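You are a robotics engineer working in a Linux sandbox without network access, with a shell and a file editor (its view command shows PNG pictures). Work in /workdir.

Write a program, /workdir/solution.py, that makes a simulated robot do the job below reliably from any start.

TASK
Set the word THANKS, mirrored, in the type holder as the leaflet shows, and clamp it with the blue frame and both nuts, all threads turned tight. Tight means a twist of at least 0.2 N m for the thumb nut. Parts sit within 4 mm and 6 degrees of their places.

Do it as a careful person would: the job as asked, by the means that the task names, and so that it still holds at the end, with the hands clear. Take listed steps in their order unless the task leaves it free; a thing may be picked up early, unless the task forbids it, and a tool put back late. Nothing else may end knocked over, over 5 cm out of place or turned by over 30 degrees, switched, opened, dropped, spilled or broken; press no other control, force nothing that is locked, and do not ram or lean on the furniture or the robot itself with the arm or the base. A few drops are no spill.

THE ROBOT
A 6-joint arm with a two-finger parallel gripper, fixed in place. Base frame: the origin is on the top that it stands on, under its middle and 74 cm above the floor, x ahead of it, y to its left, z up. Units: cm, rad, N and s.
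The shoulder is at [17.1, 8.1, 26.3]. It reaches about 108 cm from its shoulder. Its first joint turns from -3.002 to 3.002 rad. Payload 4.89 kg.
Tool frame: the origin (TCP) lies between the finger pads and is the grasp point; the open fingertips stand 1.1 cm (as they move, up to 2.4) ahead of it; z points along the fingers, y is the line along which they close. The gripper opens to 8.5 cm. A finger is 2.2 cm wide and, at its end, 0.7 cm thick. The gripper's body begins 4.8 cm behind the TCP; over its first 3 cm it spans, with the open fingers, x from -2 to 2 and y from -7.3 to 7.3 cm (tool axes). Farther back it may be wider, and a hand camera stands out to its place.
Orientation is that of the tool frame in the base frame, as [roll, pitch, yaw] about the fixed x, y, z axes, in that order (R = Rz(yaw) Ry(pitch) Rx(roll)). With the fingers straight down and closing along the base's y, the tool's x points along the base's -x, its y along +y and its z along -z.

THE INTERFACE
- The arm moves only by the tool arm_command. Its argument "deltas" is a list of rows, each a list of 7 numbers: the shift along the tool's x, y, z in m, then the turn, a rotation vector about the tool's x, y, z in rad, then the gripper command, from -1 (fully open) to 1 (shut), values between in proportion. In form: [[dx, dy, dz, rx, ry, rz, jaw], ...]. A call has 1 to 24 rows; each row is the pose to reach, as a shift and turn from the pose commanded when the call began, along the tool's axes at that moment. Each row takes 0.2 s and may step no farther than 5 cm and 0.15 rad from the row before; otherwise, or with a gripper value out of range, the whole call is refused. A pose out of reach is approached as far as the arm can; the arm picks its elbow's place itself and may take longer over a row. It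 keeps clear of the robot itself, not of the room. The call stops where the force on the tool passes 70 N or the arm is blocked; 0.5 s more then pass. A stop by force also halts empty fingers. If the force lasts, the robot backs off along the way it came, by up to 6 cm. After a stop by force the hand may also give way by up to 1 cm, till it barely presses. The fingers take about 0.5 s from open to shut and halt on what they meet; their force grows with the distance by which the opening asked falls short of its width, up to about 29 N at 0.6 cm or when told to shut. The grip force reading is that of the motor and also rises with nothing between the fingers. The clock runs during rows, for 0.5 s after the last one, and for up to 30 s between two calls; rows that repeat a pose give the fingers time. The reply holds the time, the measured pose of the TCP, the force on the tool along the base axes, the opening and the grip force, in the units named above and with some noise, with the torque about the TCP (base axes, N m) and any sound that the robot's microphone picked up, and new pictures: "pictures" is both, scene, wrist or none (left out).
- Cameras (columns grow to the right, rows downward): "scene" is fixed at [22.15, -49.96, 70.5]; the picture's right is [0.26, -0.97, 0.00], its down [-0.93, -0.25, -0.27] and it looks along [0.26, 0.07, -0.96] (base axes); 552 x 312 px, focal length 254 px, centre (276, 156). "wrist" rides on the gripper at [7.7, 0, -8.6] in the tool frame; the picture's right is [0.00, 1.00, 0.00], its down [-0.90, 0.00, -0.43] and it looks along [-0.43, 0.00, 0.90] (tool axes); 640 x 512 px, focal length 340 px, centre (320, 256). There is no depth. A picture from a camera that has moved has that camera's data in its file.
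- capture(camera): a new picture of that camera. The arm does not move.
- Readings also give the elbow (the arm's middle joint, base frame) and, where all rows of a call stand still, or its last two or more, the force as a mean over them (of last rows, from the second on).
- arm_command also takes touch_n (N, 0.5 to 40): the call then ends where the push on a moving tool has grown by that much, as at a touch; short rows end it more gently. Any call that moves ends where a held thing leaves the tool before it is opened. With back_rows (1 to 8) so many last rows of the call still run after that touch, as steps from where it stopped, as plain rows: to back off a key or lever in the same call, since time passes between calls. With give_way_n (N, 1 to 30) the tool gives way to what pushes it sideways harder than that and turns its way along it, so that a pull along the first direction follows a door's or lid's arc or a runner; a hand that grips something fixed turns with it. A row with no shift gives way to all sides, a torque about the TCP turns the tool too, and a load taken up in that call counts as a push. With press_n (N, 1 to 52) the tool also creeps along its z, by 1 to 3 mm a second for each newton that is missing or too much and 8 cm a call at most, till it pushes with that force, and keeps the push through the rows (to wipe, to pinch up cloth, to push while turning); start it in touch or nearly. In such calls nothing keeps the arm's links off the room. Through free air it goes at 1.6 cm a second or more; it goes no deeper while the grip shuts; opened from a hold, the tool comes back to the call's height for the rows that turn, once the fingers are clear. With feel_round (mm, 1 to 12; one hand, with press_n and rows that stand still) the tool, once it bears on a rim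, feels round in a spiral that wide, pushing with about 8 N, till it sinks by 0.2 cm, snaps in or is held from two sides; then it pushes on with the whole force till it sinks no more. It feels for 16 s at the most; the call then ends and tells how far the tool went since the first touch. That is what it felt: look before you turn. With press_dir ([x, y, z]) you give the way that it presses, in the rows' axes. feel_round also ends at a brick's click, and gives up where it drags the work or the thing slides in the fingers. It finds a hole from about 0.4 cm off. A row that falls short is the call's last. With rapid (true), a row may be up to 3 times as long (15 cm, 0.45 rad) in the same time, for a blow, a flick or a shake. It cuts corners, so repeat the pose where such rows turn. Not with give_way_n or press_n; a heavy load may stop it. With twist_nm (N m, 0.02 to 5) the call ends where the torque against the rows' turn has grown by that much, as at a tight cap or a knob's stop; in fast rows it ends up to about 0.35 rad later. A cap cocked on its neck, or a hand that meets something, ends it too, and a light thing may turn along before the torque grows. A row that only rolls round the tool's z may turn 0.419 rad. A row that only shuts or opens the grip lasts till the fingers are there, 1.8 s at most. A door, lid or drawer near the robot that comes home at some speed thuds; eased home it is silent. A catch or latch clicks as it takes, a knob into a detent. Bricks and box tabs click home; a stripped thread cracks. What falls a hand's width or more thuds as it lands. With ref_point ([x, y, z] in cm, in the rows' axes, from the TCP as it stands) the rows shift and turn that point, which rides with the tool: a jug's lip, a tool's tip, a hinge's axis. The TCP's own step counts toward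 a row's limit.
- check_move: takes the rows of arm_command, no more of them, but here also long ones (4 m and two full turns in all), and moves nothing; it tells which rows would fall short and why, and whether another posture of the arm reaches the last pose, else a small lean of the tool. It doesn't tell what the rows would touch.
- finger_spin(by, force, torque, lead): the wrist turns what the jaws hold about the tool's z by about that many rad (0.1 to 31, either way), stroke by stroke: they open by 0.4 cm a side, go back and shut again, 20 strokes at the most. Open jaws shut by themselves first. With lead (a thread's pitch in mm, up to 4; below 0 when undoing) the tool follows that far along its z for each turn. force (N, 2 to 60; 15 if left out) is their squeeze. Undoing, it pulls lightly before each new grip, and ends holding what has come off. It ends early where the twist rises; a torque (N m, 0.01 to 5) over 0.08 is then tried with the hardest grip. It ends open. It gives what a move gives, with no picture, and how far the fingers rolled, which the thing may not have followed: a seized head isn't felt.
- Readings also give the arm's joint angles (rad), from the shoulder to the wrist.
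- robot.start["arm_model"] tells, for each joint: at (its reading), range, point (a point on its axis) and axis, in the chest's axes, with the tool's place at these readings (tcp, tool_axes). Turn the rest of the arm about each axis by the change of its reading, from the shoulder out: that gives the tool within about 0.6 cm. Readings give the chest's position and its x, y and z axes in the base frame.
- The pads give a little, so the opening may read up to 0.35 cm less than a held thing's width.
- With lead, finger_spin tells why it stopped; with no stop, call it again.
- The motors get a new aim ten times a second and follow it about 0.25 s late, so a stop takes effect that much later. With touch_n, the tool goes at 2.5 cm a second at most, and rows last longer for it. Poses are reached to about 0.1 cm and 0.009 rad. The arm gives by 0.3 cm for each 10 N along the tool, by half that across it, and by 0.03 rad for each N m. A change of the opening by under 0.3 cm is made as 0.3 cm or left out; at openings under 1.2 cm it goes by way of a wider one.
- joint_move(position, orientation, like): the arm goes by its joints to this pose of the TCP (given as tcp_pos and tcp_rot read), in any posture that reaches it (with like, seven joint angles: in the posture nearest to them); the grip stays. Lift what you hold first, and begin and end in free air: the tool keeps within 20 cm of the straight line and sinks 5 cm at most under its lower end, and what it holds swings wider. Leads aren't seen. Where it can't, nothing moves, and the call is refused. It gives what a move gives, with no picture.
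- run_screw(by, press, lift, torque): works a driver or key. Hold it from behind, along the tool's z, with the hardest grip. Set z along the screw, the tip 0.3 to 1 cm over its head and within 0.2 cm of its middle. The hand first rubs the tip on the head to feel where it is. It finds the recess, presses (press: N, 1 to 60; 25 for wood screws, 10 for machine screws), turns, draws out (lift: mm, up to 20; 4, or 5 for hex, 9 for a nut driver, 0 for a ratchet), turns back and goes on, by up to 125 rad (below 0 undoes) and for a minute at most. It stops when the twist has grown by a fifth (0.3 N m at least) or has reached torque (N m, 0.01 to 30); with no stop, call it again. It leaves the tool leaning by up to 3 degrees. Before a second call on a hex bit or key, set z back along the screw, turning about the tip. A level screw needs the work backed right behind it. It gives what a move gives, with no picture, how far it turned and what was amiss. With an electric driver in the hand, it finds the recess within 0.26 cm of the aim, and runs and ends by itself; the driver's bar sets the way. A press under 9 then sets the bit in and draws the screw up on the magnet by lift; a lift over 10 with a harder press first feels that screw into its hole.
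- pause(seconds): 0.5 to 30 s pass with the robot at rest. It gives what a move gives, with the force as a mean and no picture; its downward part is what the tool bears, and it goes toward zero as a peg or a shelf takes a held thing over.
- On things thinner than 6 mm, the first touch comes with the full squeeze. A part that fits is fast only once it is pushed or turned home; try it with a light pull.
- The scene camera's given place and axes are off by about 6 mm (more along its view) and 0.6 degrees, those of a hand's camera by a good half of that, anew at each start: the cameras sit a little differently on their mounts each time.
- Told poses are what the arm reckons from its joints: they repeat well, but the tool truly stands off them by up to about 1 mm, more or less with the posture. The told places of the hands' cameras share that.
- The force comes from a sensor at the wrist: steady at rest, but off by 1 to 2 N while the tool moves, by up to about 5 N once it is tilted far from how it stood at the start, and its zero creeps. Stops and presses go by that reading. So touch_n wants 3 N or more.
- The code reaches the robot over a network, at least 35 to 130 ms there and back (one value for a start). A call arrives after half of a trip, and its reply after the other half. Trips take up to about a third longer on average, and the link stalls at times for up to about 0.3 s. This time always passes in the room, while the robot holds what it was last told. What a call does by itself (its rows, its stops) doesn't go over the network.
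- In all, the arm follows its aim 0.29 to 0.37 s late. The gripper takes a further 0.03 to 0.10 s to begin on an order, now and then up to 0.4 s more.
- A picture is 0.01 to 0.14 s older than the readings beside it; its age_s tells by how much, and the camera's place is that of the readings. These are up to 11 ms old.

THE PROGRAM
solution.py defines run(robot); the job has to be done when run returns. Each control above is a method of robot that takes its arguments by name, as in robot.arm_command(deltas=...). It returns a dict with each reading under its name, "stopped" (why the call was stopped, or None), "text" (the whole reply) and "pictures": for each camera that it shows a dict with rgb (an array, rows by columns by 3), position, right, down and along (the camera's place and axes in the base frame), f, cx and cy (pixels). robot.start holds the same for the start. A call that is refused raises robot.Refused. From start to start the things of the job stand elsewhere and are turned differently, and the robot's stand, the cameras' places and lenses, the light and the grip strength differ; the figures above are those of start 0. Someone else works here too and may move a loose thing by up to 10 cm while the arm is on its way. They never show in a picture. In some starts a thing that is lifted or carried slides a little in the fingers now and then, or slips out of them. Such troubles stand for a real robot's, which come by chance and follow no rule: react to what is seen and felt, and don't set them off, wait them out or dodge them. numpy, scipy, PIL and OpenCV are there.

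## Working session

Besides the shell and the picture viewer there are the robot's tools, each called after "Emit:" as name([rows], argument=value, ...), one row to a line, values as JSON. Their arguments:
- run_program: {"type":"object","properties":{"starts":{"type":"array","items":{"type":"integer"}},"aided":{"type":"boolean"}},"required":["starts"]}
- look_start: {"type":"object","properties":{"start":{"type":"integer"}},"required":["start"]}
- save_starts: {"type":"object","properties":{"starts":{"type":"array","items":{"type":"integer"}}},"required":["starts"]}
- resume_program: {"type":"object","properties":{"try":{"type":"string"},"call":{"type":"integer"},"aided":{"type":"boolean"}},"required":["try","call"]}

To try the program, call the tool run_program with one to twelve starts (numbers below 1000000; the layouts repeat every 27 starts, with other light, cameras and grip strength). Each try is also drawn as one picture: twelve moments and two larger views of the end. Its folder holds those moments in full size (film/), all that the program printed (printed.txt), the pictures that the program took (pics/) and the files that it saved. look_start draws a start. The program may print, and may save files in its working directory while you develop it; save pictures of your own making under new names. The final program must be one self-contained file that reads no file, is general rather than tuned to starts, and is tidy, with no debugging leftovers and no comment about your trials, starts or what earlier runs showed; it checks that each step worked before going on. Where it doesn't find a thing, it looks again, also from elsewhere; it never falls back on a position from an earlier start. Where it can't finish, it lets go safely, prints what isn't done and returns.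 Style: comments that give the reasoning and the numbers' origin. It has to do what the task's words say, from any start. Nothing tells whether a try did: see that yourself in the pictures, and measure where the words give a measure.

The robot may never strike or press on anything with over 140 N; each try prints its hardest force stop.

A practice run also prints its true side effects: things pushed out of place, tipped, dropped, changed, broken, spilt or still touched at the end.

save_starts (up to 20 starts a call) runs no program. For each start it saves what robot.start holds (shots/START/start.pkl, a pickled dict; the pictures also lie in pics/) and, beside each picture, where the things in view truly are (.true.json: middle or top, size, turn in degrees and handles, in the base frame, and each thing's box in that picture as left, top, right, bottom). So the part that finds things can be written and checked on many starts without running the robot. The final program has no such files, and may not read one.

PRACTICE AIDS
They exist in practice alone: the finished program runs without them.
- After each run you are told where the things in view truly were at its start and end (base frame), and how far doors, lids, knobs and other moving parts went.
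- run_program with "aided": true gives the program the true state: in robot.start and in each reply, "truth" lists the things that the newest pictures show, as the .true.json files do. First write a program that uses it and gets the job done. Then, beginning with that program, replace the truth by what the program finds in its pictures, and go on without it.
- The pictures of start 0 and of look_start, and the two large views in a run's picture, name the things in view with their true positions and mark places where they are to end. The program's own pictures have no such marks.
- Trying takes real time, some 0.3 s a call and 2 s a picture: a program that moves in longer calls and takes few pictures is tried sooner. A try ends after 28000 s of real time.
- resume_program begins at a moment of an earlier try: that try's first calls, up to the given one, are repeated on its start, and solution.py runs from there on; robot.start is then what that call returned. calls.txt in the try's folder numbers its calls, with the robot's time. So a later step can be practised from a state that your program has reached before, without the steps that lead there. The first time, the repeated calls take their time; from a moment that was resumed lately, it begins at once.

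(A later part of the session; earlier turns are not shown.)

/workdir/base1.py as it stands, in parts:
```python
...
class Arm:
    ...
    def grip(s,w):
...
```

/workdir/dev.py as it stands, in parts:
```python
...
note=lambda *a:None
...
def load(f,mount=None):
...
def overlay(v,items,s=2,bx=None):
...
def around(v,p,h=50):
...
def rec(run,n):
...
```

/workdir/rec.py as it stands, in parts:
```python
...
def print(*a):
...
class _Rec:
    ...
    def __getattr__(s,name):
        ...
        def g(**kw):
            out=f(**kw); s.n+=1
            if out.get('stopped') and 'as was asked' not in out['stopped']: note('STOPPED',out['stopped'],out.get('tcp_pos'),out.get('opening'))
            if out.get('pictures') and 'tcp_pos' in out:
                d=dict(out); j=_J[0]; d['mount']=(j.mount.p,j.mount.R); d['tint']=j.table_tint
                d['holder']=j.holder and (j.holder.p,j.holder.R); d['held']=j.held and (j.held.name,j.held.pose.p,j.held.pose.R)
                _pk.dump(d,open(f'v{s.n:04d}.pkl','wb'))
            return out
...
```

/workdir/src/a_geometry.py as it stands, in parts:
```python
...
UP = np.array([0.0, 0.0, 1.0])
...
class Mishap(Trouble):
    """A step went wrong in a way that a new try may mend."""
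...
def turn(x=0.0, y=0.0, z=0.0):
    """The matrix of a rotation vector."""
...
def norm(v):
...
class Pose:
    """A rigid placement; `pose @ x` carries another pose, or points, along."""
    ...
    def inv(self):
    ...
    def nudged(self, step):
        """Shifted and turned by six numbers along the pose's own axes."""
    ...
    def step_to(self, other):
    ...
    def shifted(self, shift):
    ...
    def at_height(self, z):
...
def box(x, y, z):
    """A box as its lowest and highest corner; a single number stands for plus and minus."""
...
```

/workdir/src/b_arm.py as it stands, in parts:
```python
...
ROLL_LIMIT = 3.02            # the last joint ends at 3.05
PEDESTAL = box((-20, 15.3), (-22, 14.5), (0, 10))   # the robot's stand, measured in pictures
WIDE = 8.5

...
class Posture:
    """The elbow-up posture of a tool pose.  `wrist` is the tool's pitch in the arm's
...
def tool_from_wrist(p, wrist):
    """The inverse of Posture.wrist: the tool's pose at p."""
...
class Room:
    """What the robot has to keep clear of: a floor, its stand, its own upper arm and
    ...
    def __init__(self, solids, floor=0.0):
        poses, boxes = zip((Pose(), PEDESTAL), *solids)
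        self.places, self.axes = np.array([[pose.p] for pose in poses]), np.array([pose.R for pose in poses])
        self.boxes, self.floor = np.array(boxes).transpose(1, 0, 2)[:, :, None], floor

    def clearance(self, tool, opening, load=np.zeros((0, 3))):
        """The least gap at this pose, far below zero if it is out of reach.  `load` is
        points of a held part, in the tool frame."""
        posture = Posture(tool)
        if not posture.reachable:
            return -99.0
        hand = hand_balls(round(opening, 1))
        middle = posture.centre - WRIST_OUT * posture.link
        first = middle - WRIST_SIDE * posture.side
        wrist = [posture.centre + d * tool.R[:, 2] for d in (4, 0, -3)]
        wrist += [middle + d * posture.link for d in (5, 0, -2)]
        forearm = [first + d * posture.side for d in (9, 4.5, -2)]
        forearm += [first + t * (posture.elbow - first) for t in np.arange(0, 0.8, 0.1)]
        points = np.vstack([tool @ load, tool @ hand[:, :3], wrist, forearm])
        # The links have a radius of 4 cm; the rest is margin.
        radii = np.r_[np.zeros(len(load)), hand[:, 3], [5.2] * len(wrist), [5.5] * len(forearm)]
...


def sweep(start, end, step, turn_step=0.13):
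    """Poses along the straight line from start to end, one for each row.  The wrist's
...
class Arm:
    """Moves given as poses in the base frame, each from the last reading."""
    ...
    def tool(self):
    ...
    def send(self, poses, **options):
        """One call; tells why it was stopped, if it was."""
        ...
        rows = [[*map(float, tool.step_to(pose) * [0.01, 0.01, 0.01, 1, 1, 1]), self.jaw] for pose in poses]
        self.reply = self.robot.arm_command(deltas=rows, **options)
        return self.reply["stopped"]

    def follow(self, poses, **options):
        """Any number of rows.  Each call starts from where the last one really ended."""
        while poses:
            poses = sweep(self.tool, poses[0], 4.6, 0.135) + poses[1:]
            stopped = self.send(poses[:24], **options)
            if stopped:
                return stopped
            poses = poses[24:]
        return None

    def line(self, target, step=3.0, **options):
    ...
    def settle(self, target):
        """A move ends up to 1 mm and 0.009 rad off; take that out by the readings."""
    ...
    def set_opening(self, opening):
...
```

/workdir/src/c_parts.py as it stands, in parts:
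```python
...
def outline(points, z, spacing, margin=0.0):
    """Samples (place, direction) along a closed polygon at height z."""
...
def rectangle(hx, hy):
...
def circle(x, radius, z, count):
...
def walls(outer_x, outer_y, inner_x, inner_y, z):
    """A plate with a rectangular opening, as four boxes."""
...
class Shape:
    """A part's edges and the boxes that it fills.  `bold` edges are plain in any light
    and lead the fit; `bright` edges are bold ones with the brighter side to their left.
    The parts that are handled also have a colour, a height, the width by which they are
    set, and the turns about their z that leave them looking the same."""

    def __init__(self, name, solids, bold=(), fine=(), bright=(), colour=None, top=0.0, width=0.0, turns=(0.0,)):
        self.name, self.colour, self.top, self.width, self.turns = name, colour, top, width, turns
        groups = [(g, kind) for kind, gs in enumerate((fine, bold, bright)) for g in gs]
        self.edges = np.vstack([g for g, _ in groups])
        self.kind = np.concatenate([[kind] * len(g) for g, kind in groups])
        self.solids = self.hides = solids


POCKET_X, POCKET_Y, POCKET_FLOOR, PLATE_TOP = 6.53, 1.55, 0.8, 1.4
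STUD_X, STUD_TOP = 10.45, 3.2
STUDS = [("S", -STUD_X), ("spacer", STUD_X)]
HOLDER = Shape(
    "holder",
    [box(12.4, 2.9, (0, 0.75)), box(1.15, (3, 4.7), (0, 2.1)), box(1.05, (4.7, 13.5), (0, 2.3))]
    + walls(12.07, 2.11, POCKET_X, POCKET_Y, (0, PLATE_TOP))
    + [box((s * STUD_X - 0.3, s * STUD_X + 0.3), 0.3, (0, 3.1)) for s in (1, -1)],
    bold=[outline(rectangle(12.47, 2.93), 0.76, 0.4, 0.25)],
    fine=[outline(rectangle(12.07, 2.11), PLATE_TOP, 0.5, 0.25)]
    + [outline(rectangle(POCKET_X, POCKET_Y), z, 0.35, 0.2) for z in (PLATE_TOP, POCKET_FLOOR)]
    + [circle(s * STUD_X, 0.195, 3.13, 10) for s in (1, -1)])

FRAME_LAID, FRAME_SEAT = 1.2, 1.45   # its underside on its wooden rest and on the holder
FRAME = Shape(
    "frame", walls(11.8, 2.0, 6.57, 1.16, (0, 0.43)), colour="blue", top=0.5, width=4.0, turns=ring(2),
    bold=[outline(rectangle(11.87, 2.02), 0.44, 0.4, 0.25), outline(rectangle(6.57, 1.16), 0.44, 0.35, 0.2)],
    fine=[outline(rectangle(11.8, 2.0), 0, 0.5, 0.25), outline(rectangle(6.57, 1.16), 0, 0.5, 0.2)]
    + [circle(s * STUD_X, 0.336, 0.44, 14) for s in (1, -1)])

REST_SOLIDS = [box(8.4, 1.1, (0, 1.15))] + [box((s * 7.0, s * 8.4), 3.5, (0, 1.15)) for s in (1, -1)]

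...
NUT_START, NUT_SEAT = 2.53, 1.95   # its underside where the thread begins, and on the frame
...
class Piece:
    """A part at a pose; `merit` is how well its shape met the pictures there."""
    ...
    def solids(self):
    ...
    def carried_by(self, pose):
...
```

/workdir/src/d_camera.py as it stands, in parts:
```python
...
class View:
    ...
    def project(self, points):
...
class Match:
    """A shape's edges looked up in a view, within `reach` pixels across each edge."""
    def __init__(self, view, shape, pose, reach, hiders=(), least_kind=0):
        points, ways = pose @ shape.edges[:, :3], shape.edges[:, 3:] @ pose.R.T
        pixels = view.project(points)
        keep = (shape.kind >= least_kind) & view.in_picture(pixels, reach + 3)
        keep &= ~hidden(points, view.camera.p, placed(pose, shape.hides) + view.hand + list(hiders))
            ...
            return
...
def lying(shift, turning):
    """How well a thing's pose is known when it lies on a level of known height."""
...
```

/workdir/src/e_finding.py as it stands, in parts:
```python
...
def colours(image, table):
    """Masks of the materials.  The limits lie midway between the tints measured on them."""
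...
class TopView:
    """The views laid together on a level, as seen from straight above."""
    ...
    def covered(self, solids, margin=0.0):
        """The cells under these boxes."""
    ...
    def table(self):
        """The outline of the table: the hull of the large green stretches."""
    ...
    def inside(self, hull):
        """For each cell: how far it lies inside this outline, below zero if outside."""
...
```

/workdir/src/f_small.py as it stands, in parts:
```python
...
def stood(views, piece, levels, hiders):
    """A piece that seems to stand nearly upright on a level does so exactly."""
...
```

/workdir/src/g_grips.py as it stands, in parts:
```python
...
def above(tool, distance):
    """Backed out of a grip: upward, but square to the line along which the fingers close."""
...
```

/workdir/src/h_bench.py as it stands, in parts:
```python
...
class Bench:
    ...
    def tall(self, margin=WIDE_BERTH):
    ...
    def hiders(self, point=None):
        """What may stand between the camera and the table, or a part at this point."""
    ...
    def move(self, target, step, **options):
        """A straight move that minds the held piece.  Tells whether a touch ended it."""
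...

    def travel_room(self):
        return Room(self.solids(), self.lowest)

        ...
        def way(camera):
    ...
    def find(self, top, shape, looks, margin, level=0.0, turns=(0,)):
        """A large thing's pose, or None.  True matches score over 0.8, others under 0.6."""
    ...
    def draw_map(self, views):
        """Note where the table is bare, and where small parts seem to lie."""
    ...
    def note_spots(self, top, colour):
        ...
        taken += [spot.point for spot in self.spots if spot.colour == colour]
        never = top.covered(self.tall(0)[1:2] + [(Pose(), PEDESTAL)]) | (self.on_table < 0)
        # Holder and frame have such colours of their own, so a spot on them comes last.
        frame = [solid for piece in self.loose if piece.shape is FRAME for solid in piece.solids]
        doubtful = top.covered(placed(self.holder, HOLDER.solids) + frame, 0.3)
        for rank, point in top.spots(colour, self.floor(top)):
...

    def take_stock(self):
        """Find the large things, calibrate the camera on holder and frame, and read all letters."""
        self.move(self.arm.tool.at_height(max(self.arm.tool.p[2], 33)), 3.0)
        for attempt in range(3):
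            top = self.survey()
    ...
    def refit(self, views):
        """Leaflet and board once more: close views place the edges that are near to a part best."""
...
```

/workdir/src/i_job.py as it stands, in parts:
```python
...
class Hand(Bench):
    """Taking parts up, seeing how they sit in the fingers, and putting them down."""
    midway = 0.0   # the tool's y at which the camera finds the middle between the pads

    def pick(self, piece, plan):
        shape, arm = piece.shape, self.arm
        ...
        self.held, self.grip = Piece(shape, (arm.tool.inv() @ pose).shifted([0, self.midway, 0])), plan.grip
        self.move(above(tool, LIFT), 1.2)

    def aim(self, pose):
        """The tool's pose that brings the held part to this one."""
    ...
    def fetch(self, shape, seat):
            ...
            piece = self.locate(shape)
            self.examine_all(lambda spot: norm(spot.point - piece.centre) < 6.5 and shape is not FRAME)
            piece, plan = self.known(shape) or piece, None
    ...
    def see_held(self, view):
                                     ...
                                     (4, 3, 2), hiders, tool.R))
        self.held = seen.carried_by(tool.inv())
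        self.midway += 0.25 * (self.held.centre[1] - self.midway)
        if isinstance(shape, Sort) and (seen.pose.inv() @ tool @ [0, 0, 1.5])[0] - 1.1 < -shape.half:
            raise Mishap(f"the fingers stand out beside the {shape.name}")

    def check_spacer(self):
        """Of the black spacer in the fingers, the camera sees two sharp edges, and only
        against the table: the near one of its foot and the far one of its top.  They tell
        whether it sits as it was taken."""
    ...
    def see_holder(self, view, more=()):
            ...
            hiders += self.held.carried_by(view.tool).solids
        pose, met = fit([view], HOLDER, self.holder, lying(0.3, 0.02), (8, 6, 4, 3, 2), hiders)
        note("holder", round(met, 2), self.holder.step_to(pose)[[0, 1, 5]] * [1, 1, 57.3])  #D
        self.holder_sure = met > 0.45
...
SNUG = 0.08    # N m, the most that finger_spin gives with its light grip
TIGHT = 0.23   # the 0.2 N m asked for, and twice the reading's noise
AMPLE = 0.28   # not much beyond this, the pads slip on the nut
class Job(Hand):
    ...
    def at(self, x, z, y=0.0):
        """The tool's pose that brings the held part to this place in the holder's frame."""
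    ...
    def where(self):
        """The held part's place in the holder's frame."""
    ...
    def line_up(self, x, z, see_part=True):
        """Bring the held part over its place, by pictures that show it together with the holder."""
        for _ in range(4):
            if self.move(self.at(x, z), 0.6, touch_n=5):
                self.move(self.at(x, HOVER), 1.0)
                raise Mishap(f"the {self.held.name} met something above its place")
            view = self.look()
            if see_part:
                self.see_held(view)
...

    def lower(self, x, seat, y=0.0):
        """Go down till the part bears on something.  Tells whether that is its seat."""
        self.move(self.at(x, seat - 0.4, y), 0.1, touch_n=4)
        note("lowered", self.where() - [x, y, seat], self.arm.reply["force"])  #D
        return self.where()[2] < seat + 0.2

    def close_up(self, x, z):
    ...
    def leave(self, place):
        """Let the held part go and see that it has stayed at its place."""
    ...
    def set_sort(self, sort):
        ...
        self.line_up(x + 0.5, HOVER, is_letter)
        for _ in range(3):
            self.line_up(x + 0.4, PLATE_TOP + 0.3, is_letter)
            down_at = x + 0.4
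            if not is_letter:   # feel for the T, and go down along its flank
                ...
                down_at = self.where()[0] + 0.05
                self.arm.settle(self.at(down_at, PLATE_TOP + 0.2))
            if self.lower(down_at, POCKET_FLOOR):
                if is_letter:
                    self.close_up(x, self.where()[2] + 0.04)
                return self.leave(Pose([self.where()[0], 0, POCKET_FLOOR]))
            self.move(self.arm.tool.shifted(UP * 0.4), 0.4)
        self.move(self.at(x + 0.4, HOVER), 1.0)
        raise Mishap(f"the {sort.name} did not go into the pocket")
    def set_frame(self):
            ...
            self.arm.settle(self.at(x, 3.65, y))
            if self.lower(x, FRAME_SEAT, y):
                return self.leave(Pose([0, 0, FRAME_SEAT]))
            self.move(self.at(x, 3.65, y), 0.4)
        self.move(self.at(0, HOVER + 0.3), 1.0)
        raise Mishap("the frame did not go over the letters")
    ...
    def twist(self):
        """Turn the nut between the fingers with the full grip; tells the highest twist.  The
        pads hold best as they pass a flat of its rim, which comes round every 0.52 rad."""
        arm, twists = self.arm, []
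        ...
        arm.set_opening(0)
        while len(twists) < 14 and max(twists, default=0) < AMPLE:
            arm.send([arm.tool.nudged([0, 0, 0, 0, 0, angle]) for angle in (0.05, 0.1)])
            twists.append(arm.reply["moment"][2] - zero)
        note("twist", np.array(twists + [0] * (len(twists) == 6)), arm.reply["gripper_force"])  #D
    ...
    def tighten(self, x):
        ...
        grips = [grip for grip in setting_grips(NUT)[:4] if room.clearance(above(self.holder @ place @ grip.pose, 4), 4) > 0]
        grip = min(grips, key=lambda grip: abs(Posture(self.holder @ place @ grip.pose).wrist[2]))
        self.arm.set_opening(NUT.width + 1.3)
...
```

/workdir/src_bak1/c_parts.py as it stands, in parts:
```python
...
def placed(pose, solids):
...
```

```bash
cd /workdir && cat >> dev.py <<'EOF'
class _FakeRobot:
    def __init__(s,d): s.start=d
def bench_of(run):
    """A bench as after take_stock's map, from a run's first views."""
    run=run if run.startswith('runs/') else 'runs/'+run
    n=[int(l.split()[0]) for l in open(run+'/notes.txt') if ' calibrated ' in l][-1]
    fs=sorted(glob.glob(run+'/v*.pkl')); later=[f for f in fs if int(f[-8:-4])>n][0]; d=pickle.load(open(later,'rb'))
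    b=Job(_FakeRobot(d)); b.mount=Pose(*d['mount']); b.table_tint=d['tint']; b.holder=Pose(*d['holder'])
    views=[load(f,b.mount) for f in fs if int(f[-8:-4])<=n]
    for v in views: v.colours=colours(v.image,b.table_tint)
    top=TopView(views[:7]); b.on_table=top.inside(top.table()); b.leaflet=b.find(top,LEAFLET,LEAFLET_LOOKS,5)
    top=TopView(views[:7],b.hiders()); b.board=b.find(top,BOARD,BOARD_LOOKS,0,turns=(0,np.pi/2)); fr=b.find(top,FRAME,FRAME_LOOKS,0,FRAME_LAID)
    b.frame_rest,b.loose,b.lowest=fr.at_height(0),[Piece(FRAME,fr,1.0)],TRAVEL
    b.refit(views); b.draw_map(views); b.views=views
    return b
EOF
python3 - <<'EOF'
exec(open('/workdir/dev.py').read())
np.set_printoptions(precision=2,suppress=True,linewidth=200)
b=bench_of('016_start0')
for s in sorted(b.spots,key=lambda s:-s.rank):
    if s.rank>0.15: print(round(s.rank,2),s.colour,s.point,(b.loose[0].pose.inv()@s.point))
EOF
```

```text
1.01 grey [ 38.  -25.2   1.3] [ -6.49 -12.56   0.1 ]
0.97 grey [ 47.2 -46.    1.3] [-19.32   6.22   0.1 ]
0.91 dark [ 15.2 -66.8   1.3] [ 8.36 32.5   0.1 ]
0.79 brass [ 36.8 -87.2   1.7] [-16.59  48.63   0.5 ]
0.78 brass [ 36.8 -80.    1.7] [-15.28  41.55   0.5 ]
0.67 brass [ 45.6 -88.    1.7] [-25.39  47.81   0.5 ]
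0.66 brass [ 25.2 -75.6   1.7] [-3.07 39.33  0.5 ]
0.66 brass [26.4 11.2  1.7] [ 11.54 -46.24   0.5 ]
0.65 dark [18.4  7.6  1.3] [ 18.75 -41.25   0.1 ]
0.63 brass [ 24.  -80.    1.7] [-2.69 43.87  0.5 ]
0.6 grey [  7.2 -37.2   1.3] [21.61  4.84  0.1 ]
0.58 brass [ 30.8 -71.2   1.7] [-7.78 33.98  0.5 ]
0.51 dark [34.   6.   1.3] [  3.12 -42.51   0.1 ]
0.5 brass [ 23.6 -66.8   1.7] [ 0.1  30.97  0.5 ]
0.49 brass [ 44.  -64.4   1.7] [-19.52  24.9    0.5 ]
0.47 grey [26.4 -4.8  1.3] [  8.63 -30.51   0.1 ]
0.47 dark [-17.2 -25.6   1.3] [47.72 -2.12  0.1 ]
0.44 grey [  8.8 -50.4   1.3] [17.64 17.53  0.1 ]
0.43 grey [  8.  -42.    1.3] [19.95  9.42  0.1 ]
0.43 grey [  9.2 -54.8   1.3] [16.45 21.79  0.1 ]
0.43 grey [ 10.8 -70.    1.3] [12.11 36.44  0.1 ]
0.43 grey [  9.6 -59.2   1.3] [15.25 26.04  0.1 ]
0.42 grey [  8.4 -46.    1.3] [18.83 13.28  0.1 ]
0.41 grey [ 10.  -62.4   1.3] [14.28 29.11  0.1 ]
0.4 grey [-17.2 -28.4   1.3] [47.21  0.63  0.1 ]
0.38 grey [ 10.4 -66.4   1.3] [13.16 32.98  0.1 ]
0.38 grey [26.4  2.8  1.3] [ 10.01 -37.98   0.1 ]
0.37 grey [ 11.2 -74.    1.3] [10.99 40.3   0.1 ]
0.36 dark [26.8 10.8  1.3] [ 11.07 -45.92   0.1 ]
0.31 grey [  3.6 -80.    1.3] [17.37 47.59  0.1 ]
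0.26 grey [-16.8 -40.8   1.3] [44.56 12.75  0.1 ]
0.26 grey [-16.4 -36.8   1.3] [44.89  8.74  0.1 ]
0.24 grey [17.6 12.4  1.3] [ 20.41 -45.82   0.1 ]
0.22 grey [-12.  -88.    1.3] [31.25 58.29  0.1 ]
0.18 grey [17.2 14.8  1.3] [ 21.24 -48.11   0.1 ]
0.17 grey [-10.8 -84.    1.3] [30.8  54.14  0.1 ]
0.16 grey [ 15.2 -66.8   1.3] [ 8.36 32.5   0.1 ]
0.16 grey [-17.2 -86.4   1.3] [36.66 57.66  0.1 ]
```

```bash
cd /workdir && ls runs/016_start0/v03[12]*; python3 - <<'EOF'
exec(open('/workdir/dev.py').read())
np.set_printoptions(precision=2,suppress=True,linewidth=200)
b=bench_of('016_start0')
print([ (b.leaflet.inv()@s.point)[:2] for s in b.spots if s.colour=='grey' and 5<s.point[0]<12])
V=[rec('016_start0',int(f[-8:-4])) for f in sorted(glob.glob('runs/016_start0/v03[12]*')) if 318<int(f[-8:-4])<326]
b.spots=[]
b.note_spots(TopView(V,b.hiders()),'dark')
for s in sorted(b.spots,key=lambda s:-s.rank):
    if s.rank>0.15: print(round(s.rank,2),s.colour,s.point,(b.loose[0].pose.inv()@s.point))
v=rec('016_start0',24); 
ims=[overlay(v,[(HOLDER,b.holder)],6,around(v,b.holder@[0,5,1.5],53)) for v in b.views[-4:]]
Image.fromarray(np.vstack([np.hstack(ims[:2]),np.hstack(ims[2:])])).save('tmp/a.png')
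EOF
```

```text
runs/016_start0/v0321.pkl
runs/016_start0/v0323.pkl
runs/016_start0/v0326.pkl
runs/016_start0/v0328.pkl
[array([-17.88,  -0.13]), array([-13.86,  -0.15]), array([-10.24,  -0.13]), array([-6.22, -0.16]), array([-3.  , -0.09]), array([ 1.42, -0.16]), array([ 5.84, -0.22]), array([10.26, -0.29]), array([14.28, -0.31]), array([19.13, -0.02])]
0.79 dark [ 17.2 -72.    1.3] [ 5.45 37.25  0.1 ]
0.49 dark [ 28.8 -38.8   1.3] [0.08 2.49 0.1 ]
0.46 dark [ 23.6 -38.    1.3] [5.34 2.65 0.1 ]
```

View /workdir/tmp/a.png

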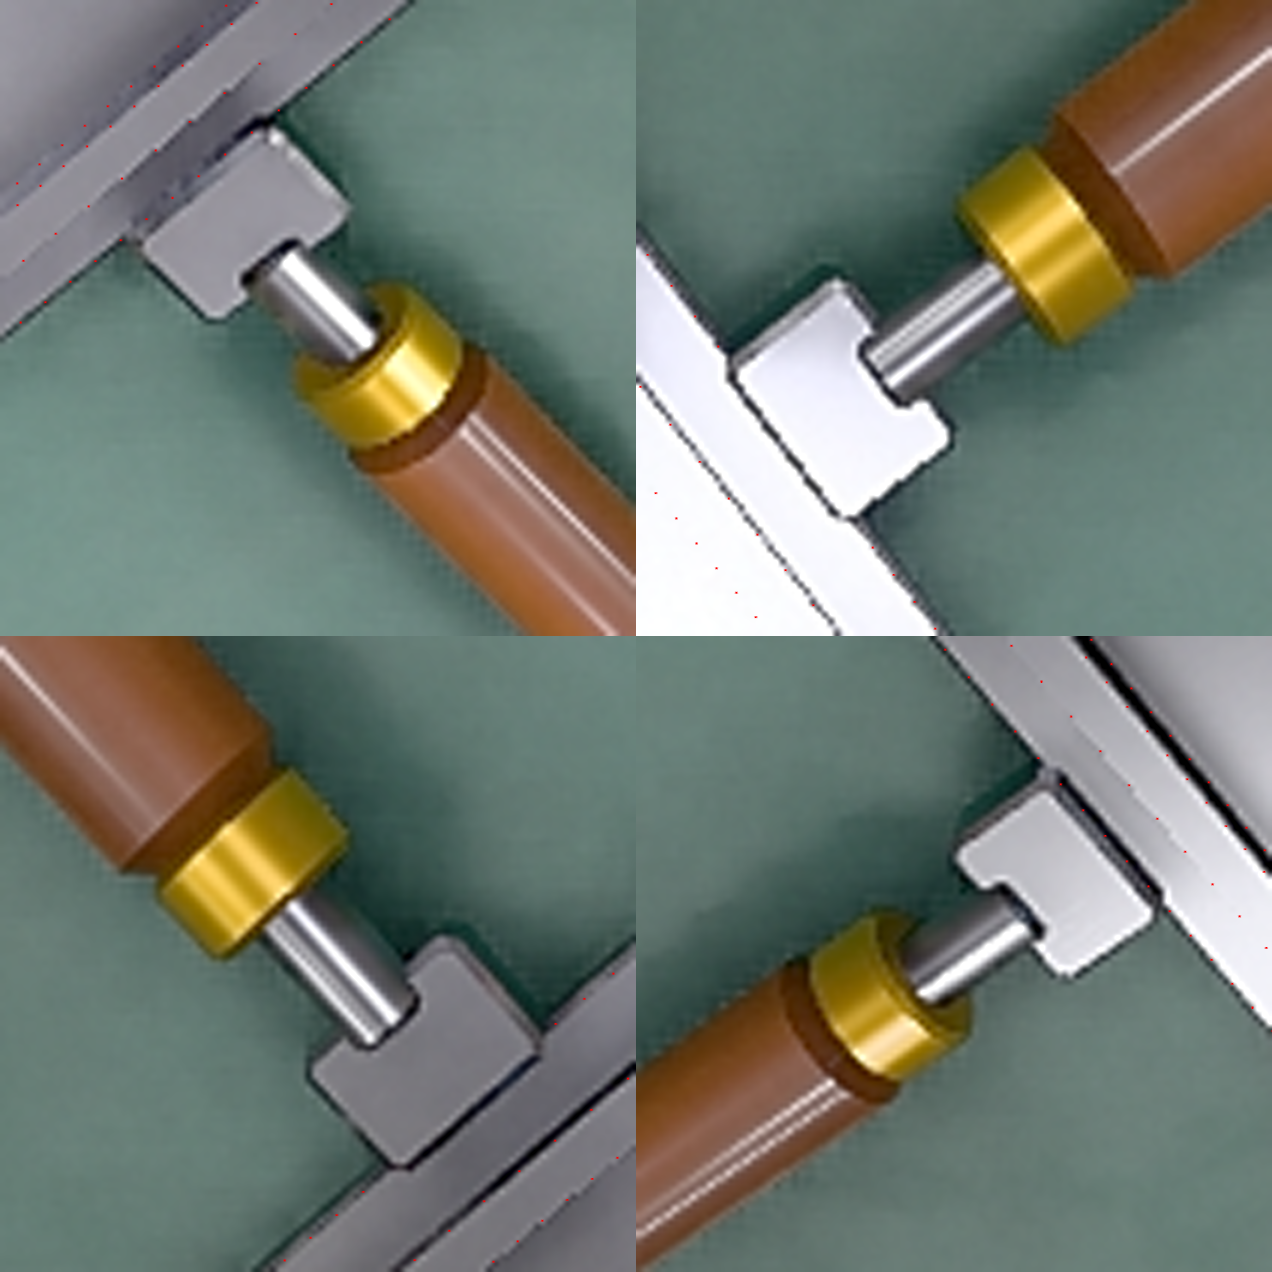

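```bash
cd /workdir && cp -r src src_bak2 && python3 - <<'EOF'
s=open('src/c_parts.py').read()
s=s.replace('''    and lead the fit; `bright` edges are bold ones with the brighter side to their left.
    The parts''','''    and lead the fit; `bright` edges are bold ones with the brighter side to their left;
    `rods` are pairs of samples along an axis and a radius, and their outlines are bold too.
    The parts''')
s=s.replace('''    def __init__(self, name, solids, bold=(), fine=(), bright=(), colour=None, top=0.0, width=0.0, turns=(0.0,)):
        self.name, self.colour, self.top, self.width, self.turns = name, colour, top, width, turns
        groups = [(g, kind) for kind, gs in enumerate((fine, bold, bright)) for g in gs]
        self.edges = np.vstack([g for g, _ in groups])
        self.kind = np.concatenate([[kind] * len(g) for g, kind in groups])
''','''    def __init__(self, name, solids, bold=(), fine=(), bright=(), rods=(),
                 colour=None, top=0.0, width=0.0, turns=(0.0,)):
        self.name, self.colour, self.top, self.width, self.turns = name, colour, top, width, turns
        groups = [(g, kind, 0.0) for kind, gs in enumerate((fine, bold, bright)) for g in gs]
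        groups += [(axis, 1, side * radius) for axis, radius in rods for side in (1, -1)]
        self.edges = np.vstack([g for g, _, _ in groups])
        self.kind, self.aside = np.vstack([[(kind, aside)] * len(g) for g, kind, aside in groups]).T
''')
open('src/c_parts.py','w').write(s)
s=open('src/d_camera.py').read()
s=s.replace('''        pixels = view.project(points)
        keep = (shape''','''        aside = np.cross(ways, points - view.camera.p)
        points = points + aside * (shape.aside / (np.linalg.norm(aside, axis=1) + 1e-9))[:, None]
        pixels = view.project(points)
        keep = (shape''')
open('src/d_camera.py','w').write(s)
EOF
python3 - <<'EOF'
exec(open('/workdir/dev.py').read())
np.set_printoptions(precision=3,suppress=True,linewidth=200)
from scipy.optimize import least_squares
VV=[]
for run in ('016_start0','016_start1','016_start4','012_start24'):
    b=bench_of(run); VV+=[(v,b.holder) for v in b.views[-4:]]
for name,ys,r0 in (('rod',(4.9,5.5),0.4),('ferrule',(6.3,6.8),0.9),('h1',(7.6,9),1.1),('h2',(9,11),1.1),('h3',(11,12.8),1.1)):
    x,z,r=0,1.1,r0
    for reach in (6,4,3,2):
        A=[];B=[]
        for v,h in VV:
            for side in (1,-1):
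                ax=np.array([[x,y,z,0,1,0] for y in np.linspace(*ys,6)])
                sh=Shape('r',[],rods=[(ax,r)]); sh.aside[:]=side*r
                m=Match(v,sh,h,reach)
                if len(m.miss)==0: continue
                g=m.by_pose[:,:3]@h.R
                P=h@ax[0,:3]; n=np.cross(h.R[:,1],P-v.camera.p); n/=norm(n)
                A.append(np.c_[g[:,0],g[:,2],m.by_pose[:,:3]@n*side]*m.weight[:,None]); B.append(m.miss*m.weight)
        A=np.vstack(A);B=np.concatenate(B)
        d=least_squares(lambda d:A@d-B,np.zeros(3),loss='cauchy',f_scale=0.5).x
        x+=d[0];z+=d[1];r+=d[2]
    print(name,round(x,3),round(z,3),round(r,3),'rms',np.sqrt(np.mean((A@d-B)**2)).round(2),np.median(abs(A@d-B)).round(2))
EOF
```

```text
rod -0.003 1.045 0.091 rms 0.91 0.54
ferrule 0.003 1.074 0.914 rms 0.68 0.42
h1 0.004 1.035 1.028 rms 0.31 0.23
h2 0.005 1.039 1.027 rms 0.32 0.26
h3 0.001 1.062 1.028 rms 0.33 0.22
```

```bash
cd /workdir && python3 - <<'EOF'
import pickle,glob
for r in ('016_start0','016_start1','016_start4','012_start24'):
    print(r,max(pickle.load(open(f,'rb'))['gripper_force'] for f in sorted(glob.glob(f'runs/{r}/v*.pkl'))[20:50]))
EOF
sed -n '464,476p' runs/016_start1/calls.txt; cat > exp_nut.py <<'EOF'
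def run(robot):
    arm=Arm(robot); arm.jaw=1-2*3.88/WIDE
    def show(tag):
        r=arm.reply
        T=robot.capture(camera='wrist')['truth']
        print(tag, r['tcp_pos'][2], 'yaw %.1f'%np.degrees(arm.tool.yaw), 'M',r['moment'][2],'op',r['opening'], (r['stopped'] or '')[:30], [(t['yaw']) for t in T if ('nut' in t['name'] and norm(np.array(t['centre'])-r['tcp_pos'])<5) or 'holder' in t['name']])
    show('start')
    t0=arm.tool
    arm.set_opening(0); show('shut')
    for i in range(12):
        arm.send([arm.tool.nudged([0,0,0,0,0,a]) for a in (0.05,0.1)]); show('step')
    for step,n in ((0.1,12),(0.2,6),(0.4,3),(0.4,3)):
        arm.set_opening(3.9); arm.follow(sweep(arm.tool,t0,1.0)); arm.set_opening(0)
        t=arm.tool
        arm.send([t.nudged([0,0,0,0,0,step*(j+1)]) for j in range(n)])
        show('fast %.2f'%step)
    arm.set_opening(3.9)
    arm.line(arm.tool.shifted(UP*6))
EOF
cat src/a_geometry.py src/b_arm.py exp_nut.py > solution.py
```

```text
016_start0 29.2
016_start1 20.1
016_start4 31.5
012_start24 30.2
464 1073.4 s arm_command
465 1076.5 s arm_command
466 1077.6 s arm_command
467 1079.9 s arm_command
468 1081.0 s arm_command
469 1082.1 s arm_command
470 1083.2 s arm_command
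471 1084.3 s arm_command
472 1085.6 s arm_command
473 1087.0 s arm_command
474 1088.1 s arm_command
475 1089.2 s arm_command
476 1090.3 s arm_command
```

Emit:
resume_program(try="016_start1", call=471, aided=true)

```text
start 1: the program ran to its end; ended at 1135 s after 49 calls; force stops 0; side effects: none; picture: runs/018_start1/film.png
truly, at the start (base frame, cm): type holder middle [22.5, -60.9, 1.6], turned 87.0 degrees; brass letter s middle [29.5, -78.5, 2.1], turned -156.0 degrees; brass letter k middle [43.6, -67.2, 1.3], turned 129.0 degrees; brass letter n middle [46.3, -87.8, 1.3], turned 63.0 degrees; brass letter a middle [35.8, -49.6, 1.3], turned -24.0 degrees; brass letter h middle [14.8, -84.0, 1.3], turned -14.0 degrees; brass letter t middle [40.8, -60.1, 1.3], turned -59.0 degrees; steel spacer middle [34.8, -97.6, 1.1], turned 33.0 degrees; clamp frame middle [35.9, -38.4, 1.5], turned -180.0 degrees; thumb nut middle [17.6, -43.3, 0.7], turned 120.0 degrees; thumb nut middle [47.6, -29.7, 0.7], turned -107.0 degrees; frame rest middle [35.9, -38.4, 0.6], turned -180.0 degrees; nesting box lid middle [26.5, -6.0, 0.7], turned 92.0 degrees
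truly, at the end (base frame, cm): type holder middle [22.6, -61.0, 1.6], turned 88.0 degrees; brass letter s middle [27.7, -66.8, 2.0], turned -92.0 degrees; brass letter k middle [27.8, -65.1, 2.0], turned 88.0 degrees; brass letter n middle [27.9, -63.0, 2.0], turned -92.0 degrees; brass letter a middle [27.9, -60.9, 2.0], turned 88.0 degrees; brass letter h middle [28.0, -58.9, 2.0], turned -92.0 degrees; brass letter t middle [28.0, -56.9, 2.0], turned 88.0 degrees; steel spacer middle [28.1, -55.4, 1.8], turned 88.0 degrees; clamp frame middle [28.0, -61.1, 1.7], turned -92.0 degrees; thumb nut middle [27.6, -71.5, 2.6], turned -136.0 degrees; brass letter l middle [24.1, -85.5, 2.1], turned 90.0 degrees; type board middle [30.5, -85.5, 0.6], turned 90.0 degrees; brass letter e middle [36.9, -85.5, 2.1], turned 90.0 degrees; leaflet middle [-2.4, -53.9, 13.3], turned 101.0 degrees
start 4.72 yaw 87.9 M 0.0 op 3.95  [88.0, -100.0]
shut 4.74 yaw 88.0 M 0.02 op 2.55  [88.0, -100.0]
step 4.74 yaw 82.7 M 0.15 op 2.55  [88.0, -106.0]
step 4.73 yaw 76.9 M 0.17 op 2.55  [88.0, -111.0]
step 4.73 yaw 71.0 M 0.18 op 2.55  [88.0, -117.0]
step 4.73 yaw 65.6 M 0.18 op 2.55  [88.0, -121.0]
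step 4.7 yaw 59.5 M 0.13 op 2.6  [88.0, -121.0]
step 4.7 yaw 53.9 M 0.13 op 2.6  [88.0, -121.0]
step 4.7 yaw 48.1 M 0.06 op 2.55  [88.0, -121.0]
step 4.7 yaw 42.5 M 0.19 op 2.52  [88.0, -122.0]
step 4.7 yaw 36.8 M 0.22 op 2.52  [88.0, -126.0]
step 4.69 yaw 31.3 M 0.24 op 2.55  [88.0, -130.0]
step 4.68 yaw 25.2 M 0.17 op 2.6  [88.0, -130.0]
step 4.68 yaw 19.4 M 0.14 op 2.6  [88.0, -130.0]
fast 0.10 4.69 yaw 19.2 M 0.17 op 2.6  [88.0, -133.0]
fast 0.20 4.7 yaw 19.4 M 0.19 op 2.6  [88.0, -134.0]
fast 0.40 4.73 yaw 19.5 M 0.2 op 2.6  [88.0, -135.0]
fast 0.40 4.72 yaw 19.2 M 0.22 op 2.6  [88.0, -136.0]
```

```bash
cd /workdir && python3 - <<'EOF'
def edit(f,*pairs):
    s=open(f).read()
    for a,b in pairs:
        assert s.count(a)==1,(f,a,s.count(a))
        s=s.replace(a,b)
    open(f,'w').write(s)
open('ed.py','w').write('''def edit(f,*pairs):
    f='/workdir/src/'+f; s=open(f).read()
    for a,b in pairs:
        assert s.count(a)==1,(f,a,s.count(a))
        s=s.replace(a,b)
    open(f,'w').write(s)
''')
exec(open('ed.py').read())
edit('b_arm.py',
('''PEDESTAL = box((-20, 15.3), (-22, 14.5), (0, 10))   # the robot's stand, measured in pictures
''','''# The robot's stand and the mast on it, measured in pictures.
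PEDESTAL, MAST = box((-20, 15.3), (-22, 14.5), (0, 10)), box((-10, -6), (-19, -14.5), (0, 60))
'''),
('zip((Pose(), PEDESTAL), *solids)','zip((Pose(), PEDESTAL), (Pose(), MAST), *solids)'),
('for t in np.arange(0, 0.8, 0.1)]','for t in np.linspace(0, 1, 9)]'),
('''        self.reply = self.robot.arm_command(deltas=rows, **options)
''','''        self.reply = self.robot.arm_command(deltas=rows, **options)
        if any(key.startswith("out of reach") for key in self.reply):
            raise Mishap("the arm could not reach a pose")
'''),
('''        while poses:
            poses = sweep(self.tool, poses[0], 4.6, 0.135) + poses[1:]
            stopped = self.send(poses[:24], **options)
            if stopped:
                return stopped
            poses = poses[24:]
        return None
''','''        for first in range(0, len(poses), 22):
            lead_in = sweep(self.tool, poses[first], 4.6, 0.135)
            if len(lead_in) > 3:
                raise Mishap("the arm strayed from its way")
            stopped = self.send(lead_in + poses[first + 1:first + 22], **options)
            if stopped:
                return stopped
        return None
'''))
edit('c_parts.py',
('''HOLDER = Shape(
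    "holder",
    [box(12.4, 2.9, (0, 0.75)), box(1.15, (3, 4.7), (0, 2.1)), box(1.05, (4.7, 13.5), (0, 2.3))]
    + walls(12.07, 2.11, POCKET_X, POCKET_Y, (0, PLATE_TOP))
    + [box((s * STUD_X - 0.3, s * STUD_X + 0.3), 0.3, (0, 3.1)) for s in (1, -1)],
    bold=[outline(rectangle(12.47, 2.93), 0.76, 0.4, 0.25)],
    fine=[outline(rectangle(12.07, 2.11), PLATE_TOP, 0.5, 0.25)]
    + [outline(rectangle(POCKET_X, POCKET_Y), z, 0.35, 0.2) for z in (PLATE_TOP, POCKET_FLOOR)]
    + [circle(s * STUD_X, 0.195, 3.13, 10) for s in (1, -1)])
''','''HOLDER_RIM = outline(rectangle(12.47, 2.93), 0.76, 0.4, 0.25)
STUD_TIPS = [circle(s * STUD_X, 0.195, 3.13, 10) for s in (1, -1)]
HANDLE = np.array([[0, y, 1.05, 0, 1, 0] for y in np.linspace(7.7, 12.7, 16)]), 1.03
HOLDER = Shape(
    "holder",
    [box(1.15, (3, 13.5), (0, 2.3)), box(12.4, 2.9, (0, 0.75))] + walls(12.07, 2.11, POCKET_X, POCKET_Y, (0, PLATE_TOP))
    + [box((s * STUD_X - 0.3, s * STUD_X + 0.3), 0.3, (0, 3.1)) for s in (1, -1)],
    bold=[HOLDER_RIM], rods=[HANDLE],
    fine=[outline(rectangle(12.07, 2.11), PLATE_TOP, 0.5, 0.25)] + STUD_TIPS
    + [outline(rectangle(POCKET_X, POCKET_Y), z, 0.35, 0.2) for z in (PLATE_TOP, POCKET_FLOOR)])
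HOLDER.hides = HOLDER.solids[1:] + [box(1.15, (3, 4.7), (0, 1.4))]
'''),
('''REST_SOLIDS =''','''# The frame's holes leave 0.04 round the studs, so once it is on, its edges are the holder's.
FRAMED = Shape("holder", HOLDER.hides, bold=[HOLDER_RIM, FRAME.edges[FRAME.kind == 1] + [0, 0, FRAME_SEAT, 0, 0, 0]],
               rods=[HANDLE], fine=STUD_TIPS)

REST_SOLIDS ='''))
edit('h_bench.py',
('''        never = top.covered(self.tall(0)[1:2] + [(Pose(), PEDESTAL)]) | (self.on_table < 0)''',
 '''        never = top.covered(self.tall(0)[1:2] + [(Pose(), PEDESTAL)], 0.6) | (self.on_table < 0)'''),
('''top.covered(placed(self.holder, HOLDER.solids) + frame, 0.3)''','''top.covered(placed(self.holder, HOLDER.solids) + frame, 0.8)'''),
('''        self.move(self.arm.tool.at_height(max(self.arm.tool.p[2], 33)), 3.0)
''','''        self.rise()
'''),
('''    def travel_room(self):''','''    def rise(self):
        """Straight up, till the fingers are over everything.  Where that would bring the
        elbow to the mast, the wrist leans outward on the way."""
        start, room = self.arm.tool, Room([])
        ends = [tool_from_wrist(start.at_height(max(start.p[2], 33)).p, Posture(start).wrist + [pitch, 0, 0])
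                for pitch in (0, 0.15, 0.3, 0.45)]
        self.move(max(ends, key=lambda end: min(room.clearance(end, WIDE), 2.5)), 3.0)

    def travel_room(self):'''))
edit('i_job.py',
(''' < 6.5 and shape is not FRAME)''',''' < 6.5)'''),
('''        self.move(above(tool, LIFT), 1.2)

    def aim''','''        # Where its middle should be in the tool's frame, and within how much: parts slide downward, if at all.
        self.expected = self.held.centre, np.array([0.06, 1.0, 0.12])
        self.move(above(tool, LIFT), 1.2)

    def aim'''),
('''    midway = 0.0   # the tool's y at which the camera finds the middle between the pads
''','''    midway = 0.0   # the tool's y at which the camera finds the middle between the pads
    expected = None
'''),
('''        self.held = seen.carried_by(tool.inv())
''','''        self.held = seen.carried_by(tool.inv())
        if shape is not FRAME:
            # One picture tells a small part's distance only within 0.25; what is expected settles the rest.
            (centre, doubt), ray = self.expected, (self.held.centre - self.mount.p) / norm(self.held.centre - self.mount.p)
            along = (centre - self.held.centre) @ (ray / doubt ** 2) / (ray @ (ray / doubt ** 2) + 0.25 ** -2)
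            self.held = self.held.carried_by(Pose(along * ray))
            note("  in hand", self.held.centre - centre, round(along, 2))  #D
'''),
('''        pose, met = fit([view], HOLDER, self.holder, lying(0.3, 0.02), (8, 6, 4, 3, 2), hiders)
''','''        shape = FRAMED if any(piece.shape is FRAME for piece in self.set) else HOLDER
        pose, met = fit([view], shape, self.holder, lying(0.3, 0.02), (8, 6, 4, 3, 2), hiders)
'''),
('''    def lower(self, x, seat, y=0.0):
        """Go down till the part bears on something.  Tells whether that is its seat."""
        self.move(self.at(x, seat - 0.4, y), 0.1, touch_n=4)
        note("lowered", self.where() - [x, y, seat], self.arm.reply["force"])  #D
        return self.where()[2] < seat + 0.2
''','''    def lower(self, x, y, seat, rim):
        """Go down till the part bears on something, and tell whether that is its seat.  If
        it stands on the rim instead, that shows how deep it sits in the fingers."""
        self.move(self.at(x, seat - 0.4, y), 0.1, touch_n=4)
        note("lowered", self.where() - [x, y, seat], self.arm.reply["force"])  #D
        height = self.where()[2]
        if height < seat + 0.3:
            return True
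        if abs(height - rim) < 0.4:
            self.held = self.held.carried_by(Pose([0, 0, height - rim - 0.05]))   # it eases off by 0.05
            self.expected = self.held.centre, np.array([0.3, 1.0, 0.04])
        self.move(self.at(x, rim + 0.4, y), 0.4)
        return False
'''),
('''        for _ in range(3):
            self.line_up(x + 0.4, PLATE_TOP + 0.3, is_letter)
''','''        for y in (0, 0.05, -0.05, 0.1, -0.1):   # the pocket is 0.1 wider than the foot
            self.line_up(x + 0.4, PLATE_TOP + 0.3, is_letter)
'''),
('''                self.arm.settle(self.at(down_at, PLATE_TOP + 0.2))
            if self.lower(down_at, POCKET_FLOOR):
''','''            self.arm.settle(self.at(down_at, PLATE_TOP + 0.2, y))
            if self.lower(down_at, y, POCKET_FLOOR, PLATE_TOP):
'''),
('''            self.move(self.arm.tool.shifted(UP * 0.4), 0.4)
''',''),
('''            if self.lower(x, FRAME_SEAT, y):
                return self.leave(Pose([0, 0, FRAME_SEAT]))
            self.move(self.at(x, 3.65, y), 0.4)
''','''            if self.lower(x, y, FRAME_SEAT, STUD_TOP):
                return self.leave(Pose([0, 0, FRAME_SEAT]))
'''),
('''        for _ in range(4):
            self.line_up(x, STUD_TOP + 0.3)
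            if self.lower(x, NUT_START + 0.15):
                break
            self.move(self.at(x, STUD_TOP + 0.3), 0.4)
''','''        for dx, y in ((0, 0), (0, 0), (0.13, 0), (-0.13, 0), (0, 0.13), (0, -0.13)):   # the stud's point allows 0.12
            self.line_up(x, STUD_TOP + 0.3)
            self.arm.settle(self.at(x + dx, STUD_TOP + 0.3, y))
            if self.lower(x + dx, y, NUT_START, STUD_TOP):
                break
'''),
('''        while len(twists) < 14 and max(twists, default=0) < AMPLE:
            arm.send([arm.tool.nudged([0, 0, 0, 0, 0, angle]) for angle in (0.05, 0.1)])
''','''        while len(twists) < 6 and max(twists, default=0) < AMPLE:
            arm.send([arm.tool.nudged([0, 0, 0, 0, 0, 0.41])])
'''),
('''        """Turn the nut between the fingers with the full grip; tells the highest twist.  The
        pads hold best as they pass a flat of its rim, which comes round every 0.52 rad."""''',
'''        """Turn the nut between the fingers with the full grip, and tell the highest twist that it
        stood.  Slipping pads hold best in brisk strokes and as they pass a flat of its rim; the
        flats are 0.52 rad apart, so strokes of 0.41 rad end at all points of one in turn."""'''),
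('''abs(Posture(self.holder @ place @ grip.pose).wrist[2]))''','''abs(Posture(self.holder @ place @ grip.pose).wrist[2] + 1.2))'''),
('TIGHT = 0.23   # the 0.2 N m asked for, and twice the reading\'s noise','TIGHT = 0.22   # the 0.2 N m asked for, and the reading\'s noise'),
)
s=open('rec.py').read()
s=s.replace("            out=f(**kw); s.n+=1\n","""            if s.n>2000: raise RuntimeError('watchdog')
            out=f(**kw); s.n+=1
            for k in out:
                if k.startswith('out of reach'): note('SHORT',out[k],out['tcp_pos'])
""")
open('rec.py','w').write(s)
EOF
./build.sh
cat > tmp/h1.py <<'EOF'
exec(open('/workdir/dev.py').read())
np.set_printoptions(precision=2,suppress=True,linewidth=200)
for run in sys.argv[1:]:
    framed=False; prev=None; out=[]
    for l in open(f'runs/{run}/notes.txt'):
        w=l.split()
        if w[1]=='left' and w[2]=='frame': framed=True
        if w[1]=='holder':
            v=rec(run,int(w[0])); hid=v.held.solids if v.held else []
            sh=FRAMED if framed else HOLDER
            if framed: hid=hid+placed(v.holder@Pose([0,0,FRAME_SEAT]),FRAME.solids)+[(v.holder,box(6.5,1.1,(0,3.1)))]
            prev=prev or v.holder
            r=[fit([v],sh,prev@Pose([d,0,0]),lying(0.3,0.02),(8,6,4,3,2),hid) for d in (0,0.25,-0.25)]
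            out.append('%s:%.2f(%.2f,%.2f)q%.2f'%(w[0],prev.step_to(r[0][0])[0],r[0][0].step_to(r[1][0])[0],r[0][0].step_to(r[2][0])[0],r[0][1])); prev=r[0][0]
            if len(out)>42: break
    print(run,' '.join(out))
EOF
python3 tmp/h1.py 016_start4 016_start1
```

```text
1886 solution.py
016_start4 135:0.02(0.00,-0.00)q0.79 141:-0.01(0.00,-0.00)q0.78 152:0.01(-0.00,-0.00)q0.77 183:-0.05(0.00,-0.00)q0.82 185:0.04(0.00,-0.00)q0.81 187:-0.00(0.00,-0.00)q0.78 193:-0.01(0.00,-0.00)q0.79 202:0.02(0.00,-0.00)q0.78 290:-0.03(0.00,-0.00)q0.78 292:-0.01(0.00,-0.00)q0.84 298:0.01(0.00,0.00)q0.87 309:0.03(0.00,-0.00)q0.84 341:-0.02(0.00,-0.00)q0.84 347:-0.01(0.00,-0.00)q0.79 358:0.04(-0.00,-0.00)q0.82 372:-0.08(0.00,-0.00)q0.82 378:0.01(0.00,-0.00)q0.78 389:0.05(0.00,-0.00)q0.79 403:-0.06(0.00,-0.00)q0.79 409:0.00(0.00,-0.28)q0.88 420:-0.01(0.00,-0.00)q0.76 434:-0.01(0.01,-0.44)q0.78 436:0.02(0.01,-0.01)q0.81 442:-0.03(0.00,-0.38)q0.79 453:0.03(0.00,-0.00)q0.76 494:-0.04(0.08,-0.23)q0.83 500:0.08(0.00,-0.34)q0.89 515:0.02(0.00,-0.00)q0.79 530:0.01(0.00,-0.11)q0.82 545:-0.11(0.00,-0.00)q0.80 559:0.03(0.00,-0.00)q0.87 565:0.04(0.00,-0.00)q0.81 578:-0.06(0.00,-0.00)q0.76 597:0.05(0.00,-0.21)q0.76 599:0.01(0.00,-0.22)q0.72 605:0.01(0.30,-0.00)q0.74 614:-0.01(0.33,-0.00)q0.69 623:0.02(0.00,0.00)q0.76 632:-0.02(0.28,-0.00)q0.78 660:-0.01(0.15,-0.00)q0.70 662:0.04(0.00,-0.00)q0.73 668:-0.05(0.30,-0.00)q0.78 677:0.05(0.00,-0.22)q0.74
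016_start1 81:0.01(0.00,-0.00)q0.80 87:-0.02(0.00,-0.00)q0.85 98:-0.00(0.00,-0.00)q0.83 112:-0.01(0.00,-0.00)q0.86 118:-0.02(0.00,-0.00)q0.90 129:0.03(0.00,-0.00)q0.86 161:-0.03(0.00,-0.00)q0.84 167:0.02(0.00,-0.00)q0.78 178:0.00(0.00,-0.00)q0.81 192:-0.02(0.00,-0.00)q0.76 198:-0.02(0.00,-0.00)q0.83 209:-0.00(0.00,-0.00)q0.76 240:0.00(0.00,-0.00)q0.81 246:-0.01(0.00,-0.31)q0.82 255:-0.01(0.00,-0.32)q0.84 266:0.00(0.00,-0.00)q0.76 280:0.05(0.00,-0.00)q0.79 286:0.00(0.00,-0.00)q0.74 297:-0.01(0.00,-0.00)q0.84 337:-0.07(0.00,0.00)q0.89 343:0.01(0.00,-0.52)q0.87 358:0.03(0.00,-0.40)q0.73 372:-0.10(0.00,-0.00)q0.74 378:0.07(0.00,-0.11)q0.83 391:0.01(0.00,-0.00)q0.74 411:0.04(0.00,-0.32)q0.74 417:0.01(0.00,-0.00)q0.83 447:-0.08(0.00,-0.00)q0.75 453:0.00(0.00,-0.00)q0.79 466:0.14(0.00,-0.44)q0.74 493:-0.06(0.00,-0.00)q0.51 518:-0.04(0.00,-0.00)q0.65 545:0.03(0.00,-0.00)q0.58
```

```bash
cd /workdir && python3 - <<'EOF'
exec(open('/workdir/dev.py').read())
ims=[]
for run,n in (('016_start4',605),('016_start1',417),('016_start1',453),('016_start1',466),('016_start4',500),('016_start1',378)):
    v=rec(run,n); sh=FRAMED if n>400 and n!=500 else HOLDER
    hid=v.held.solids if v.held else []
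    p,q=fit([v],sh,v.holder,lying(0.3,0.02),(8,6,4,3,2),hid)
    ims.append(overlay(v,[(sh,p)],1.5,(180,0,460,440)))
Image.fromarray(np.vstack([np.hstack(ims[:3]),np.hstack(ims[3:])])).save('tmp/a.png')
EOF
```

```text
(no output)
```

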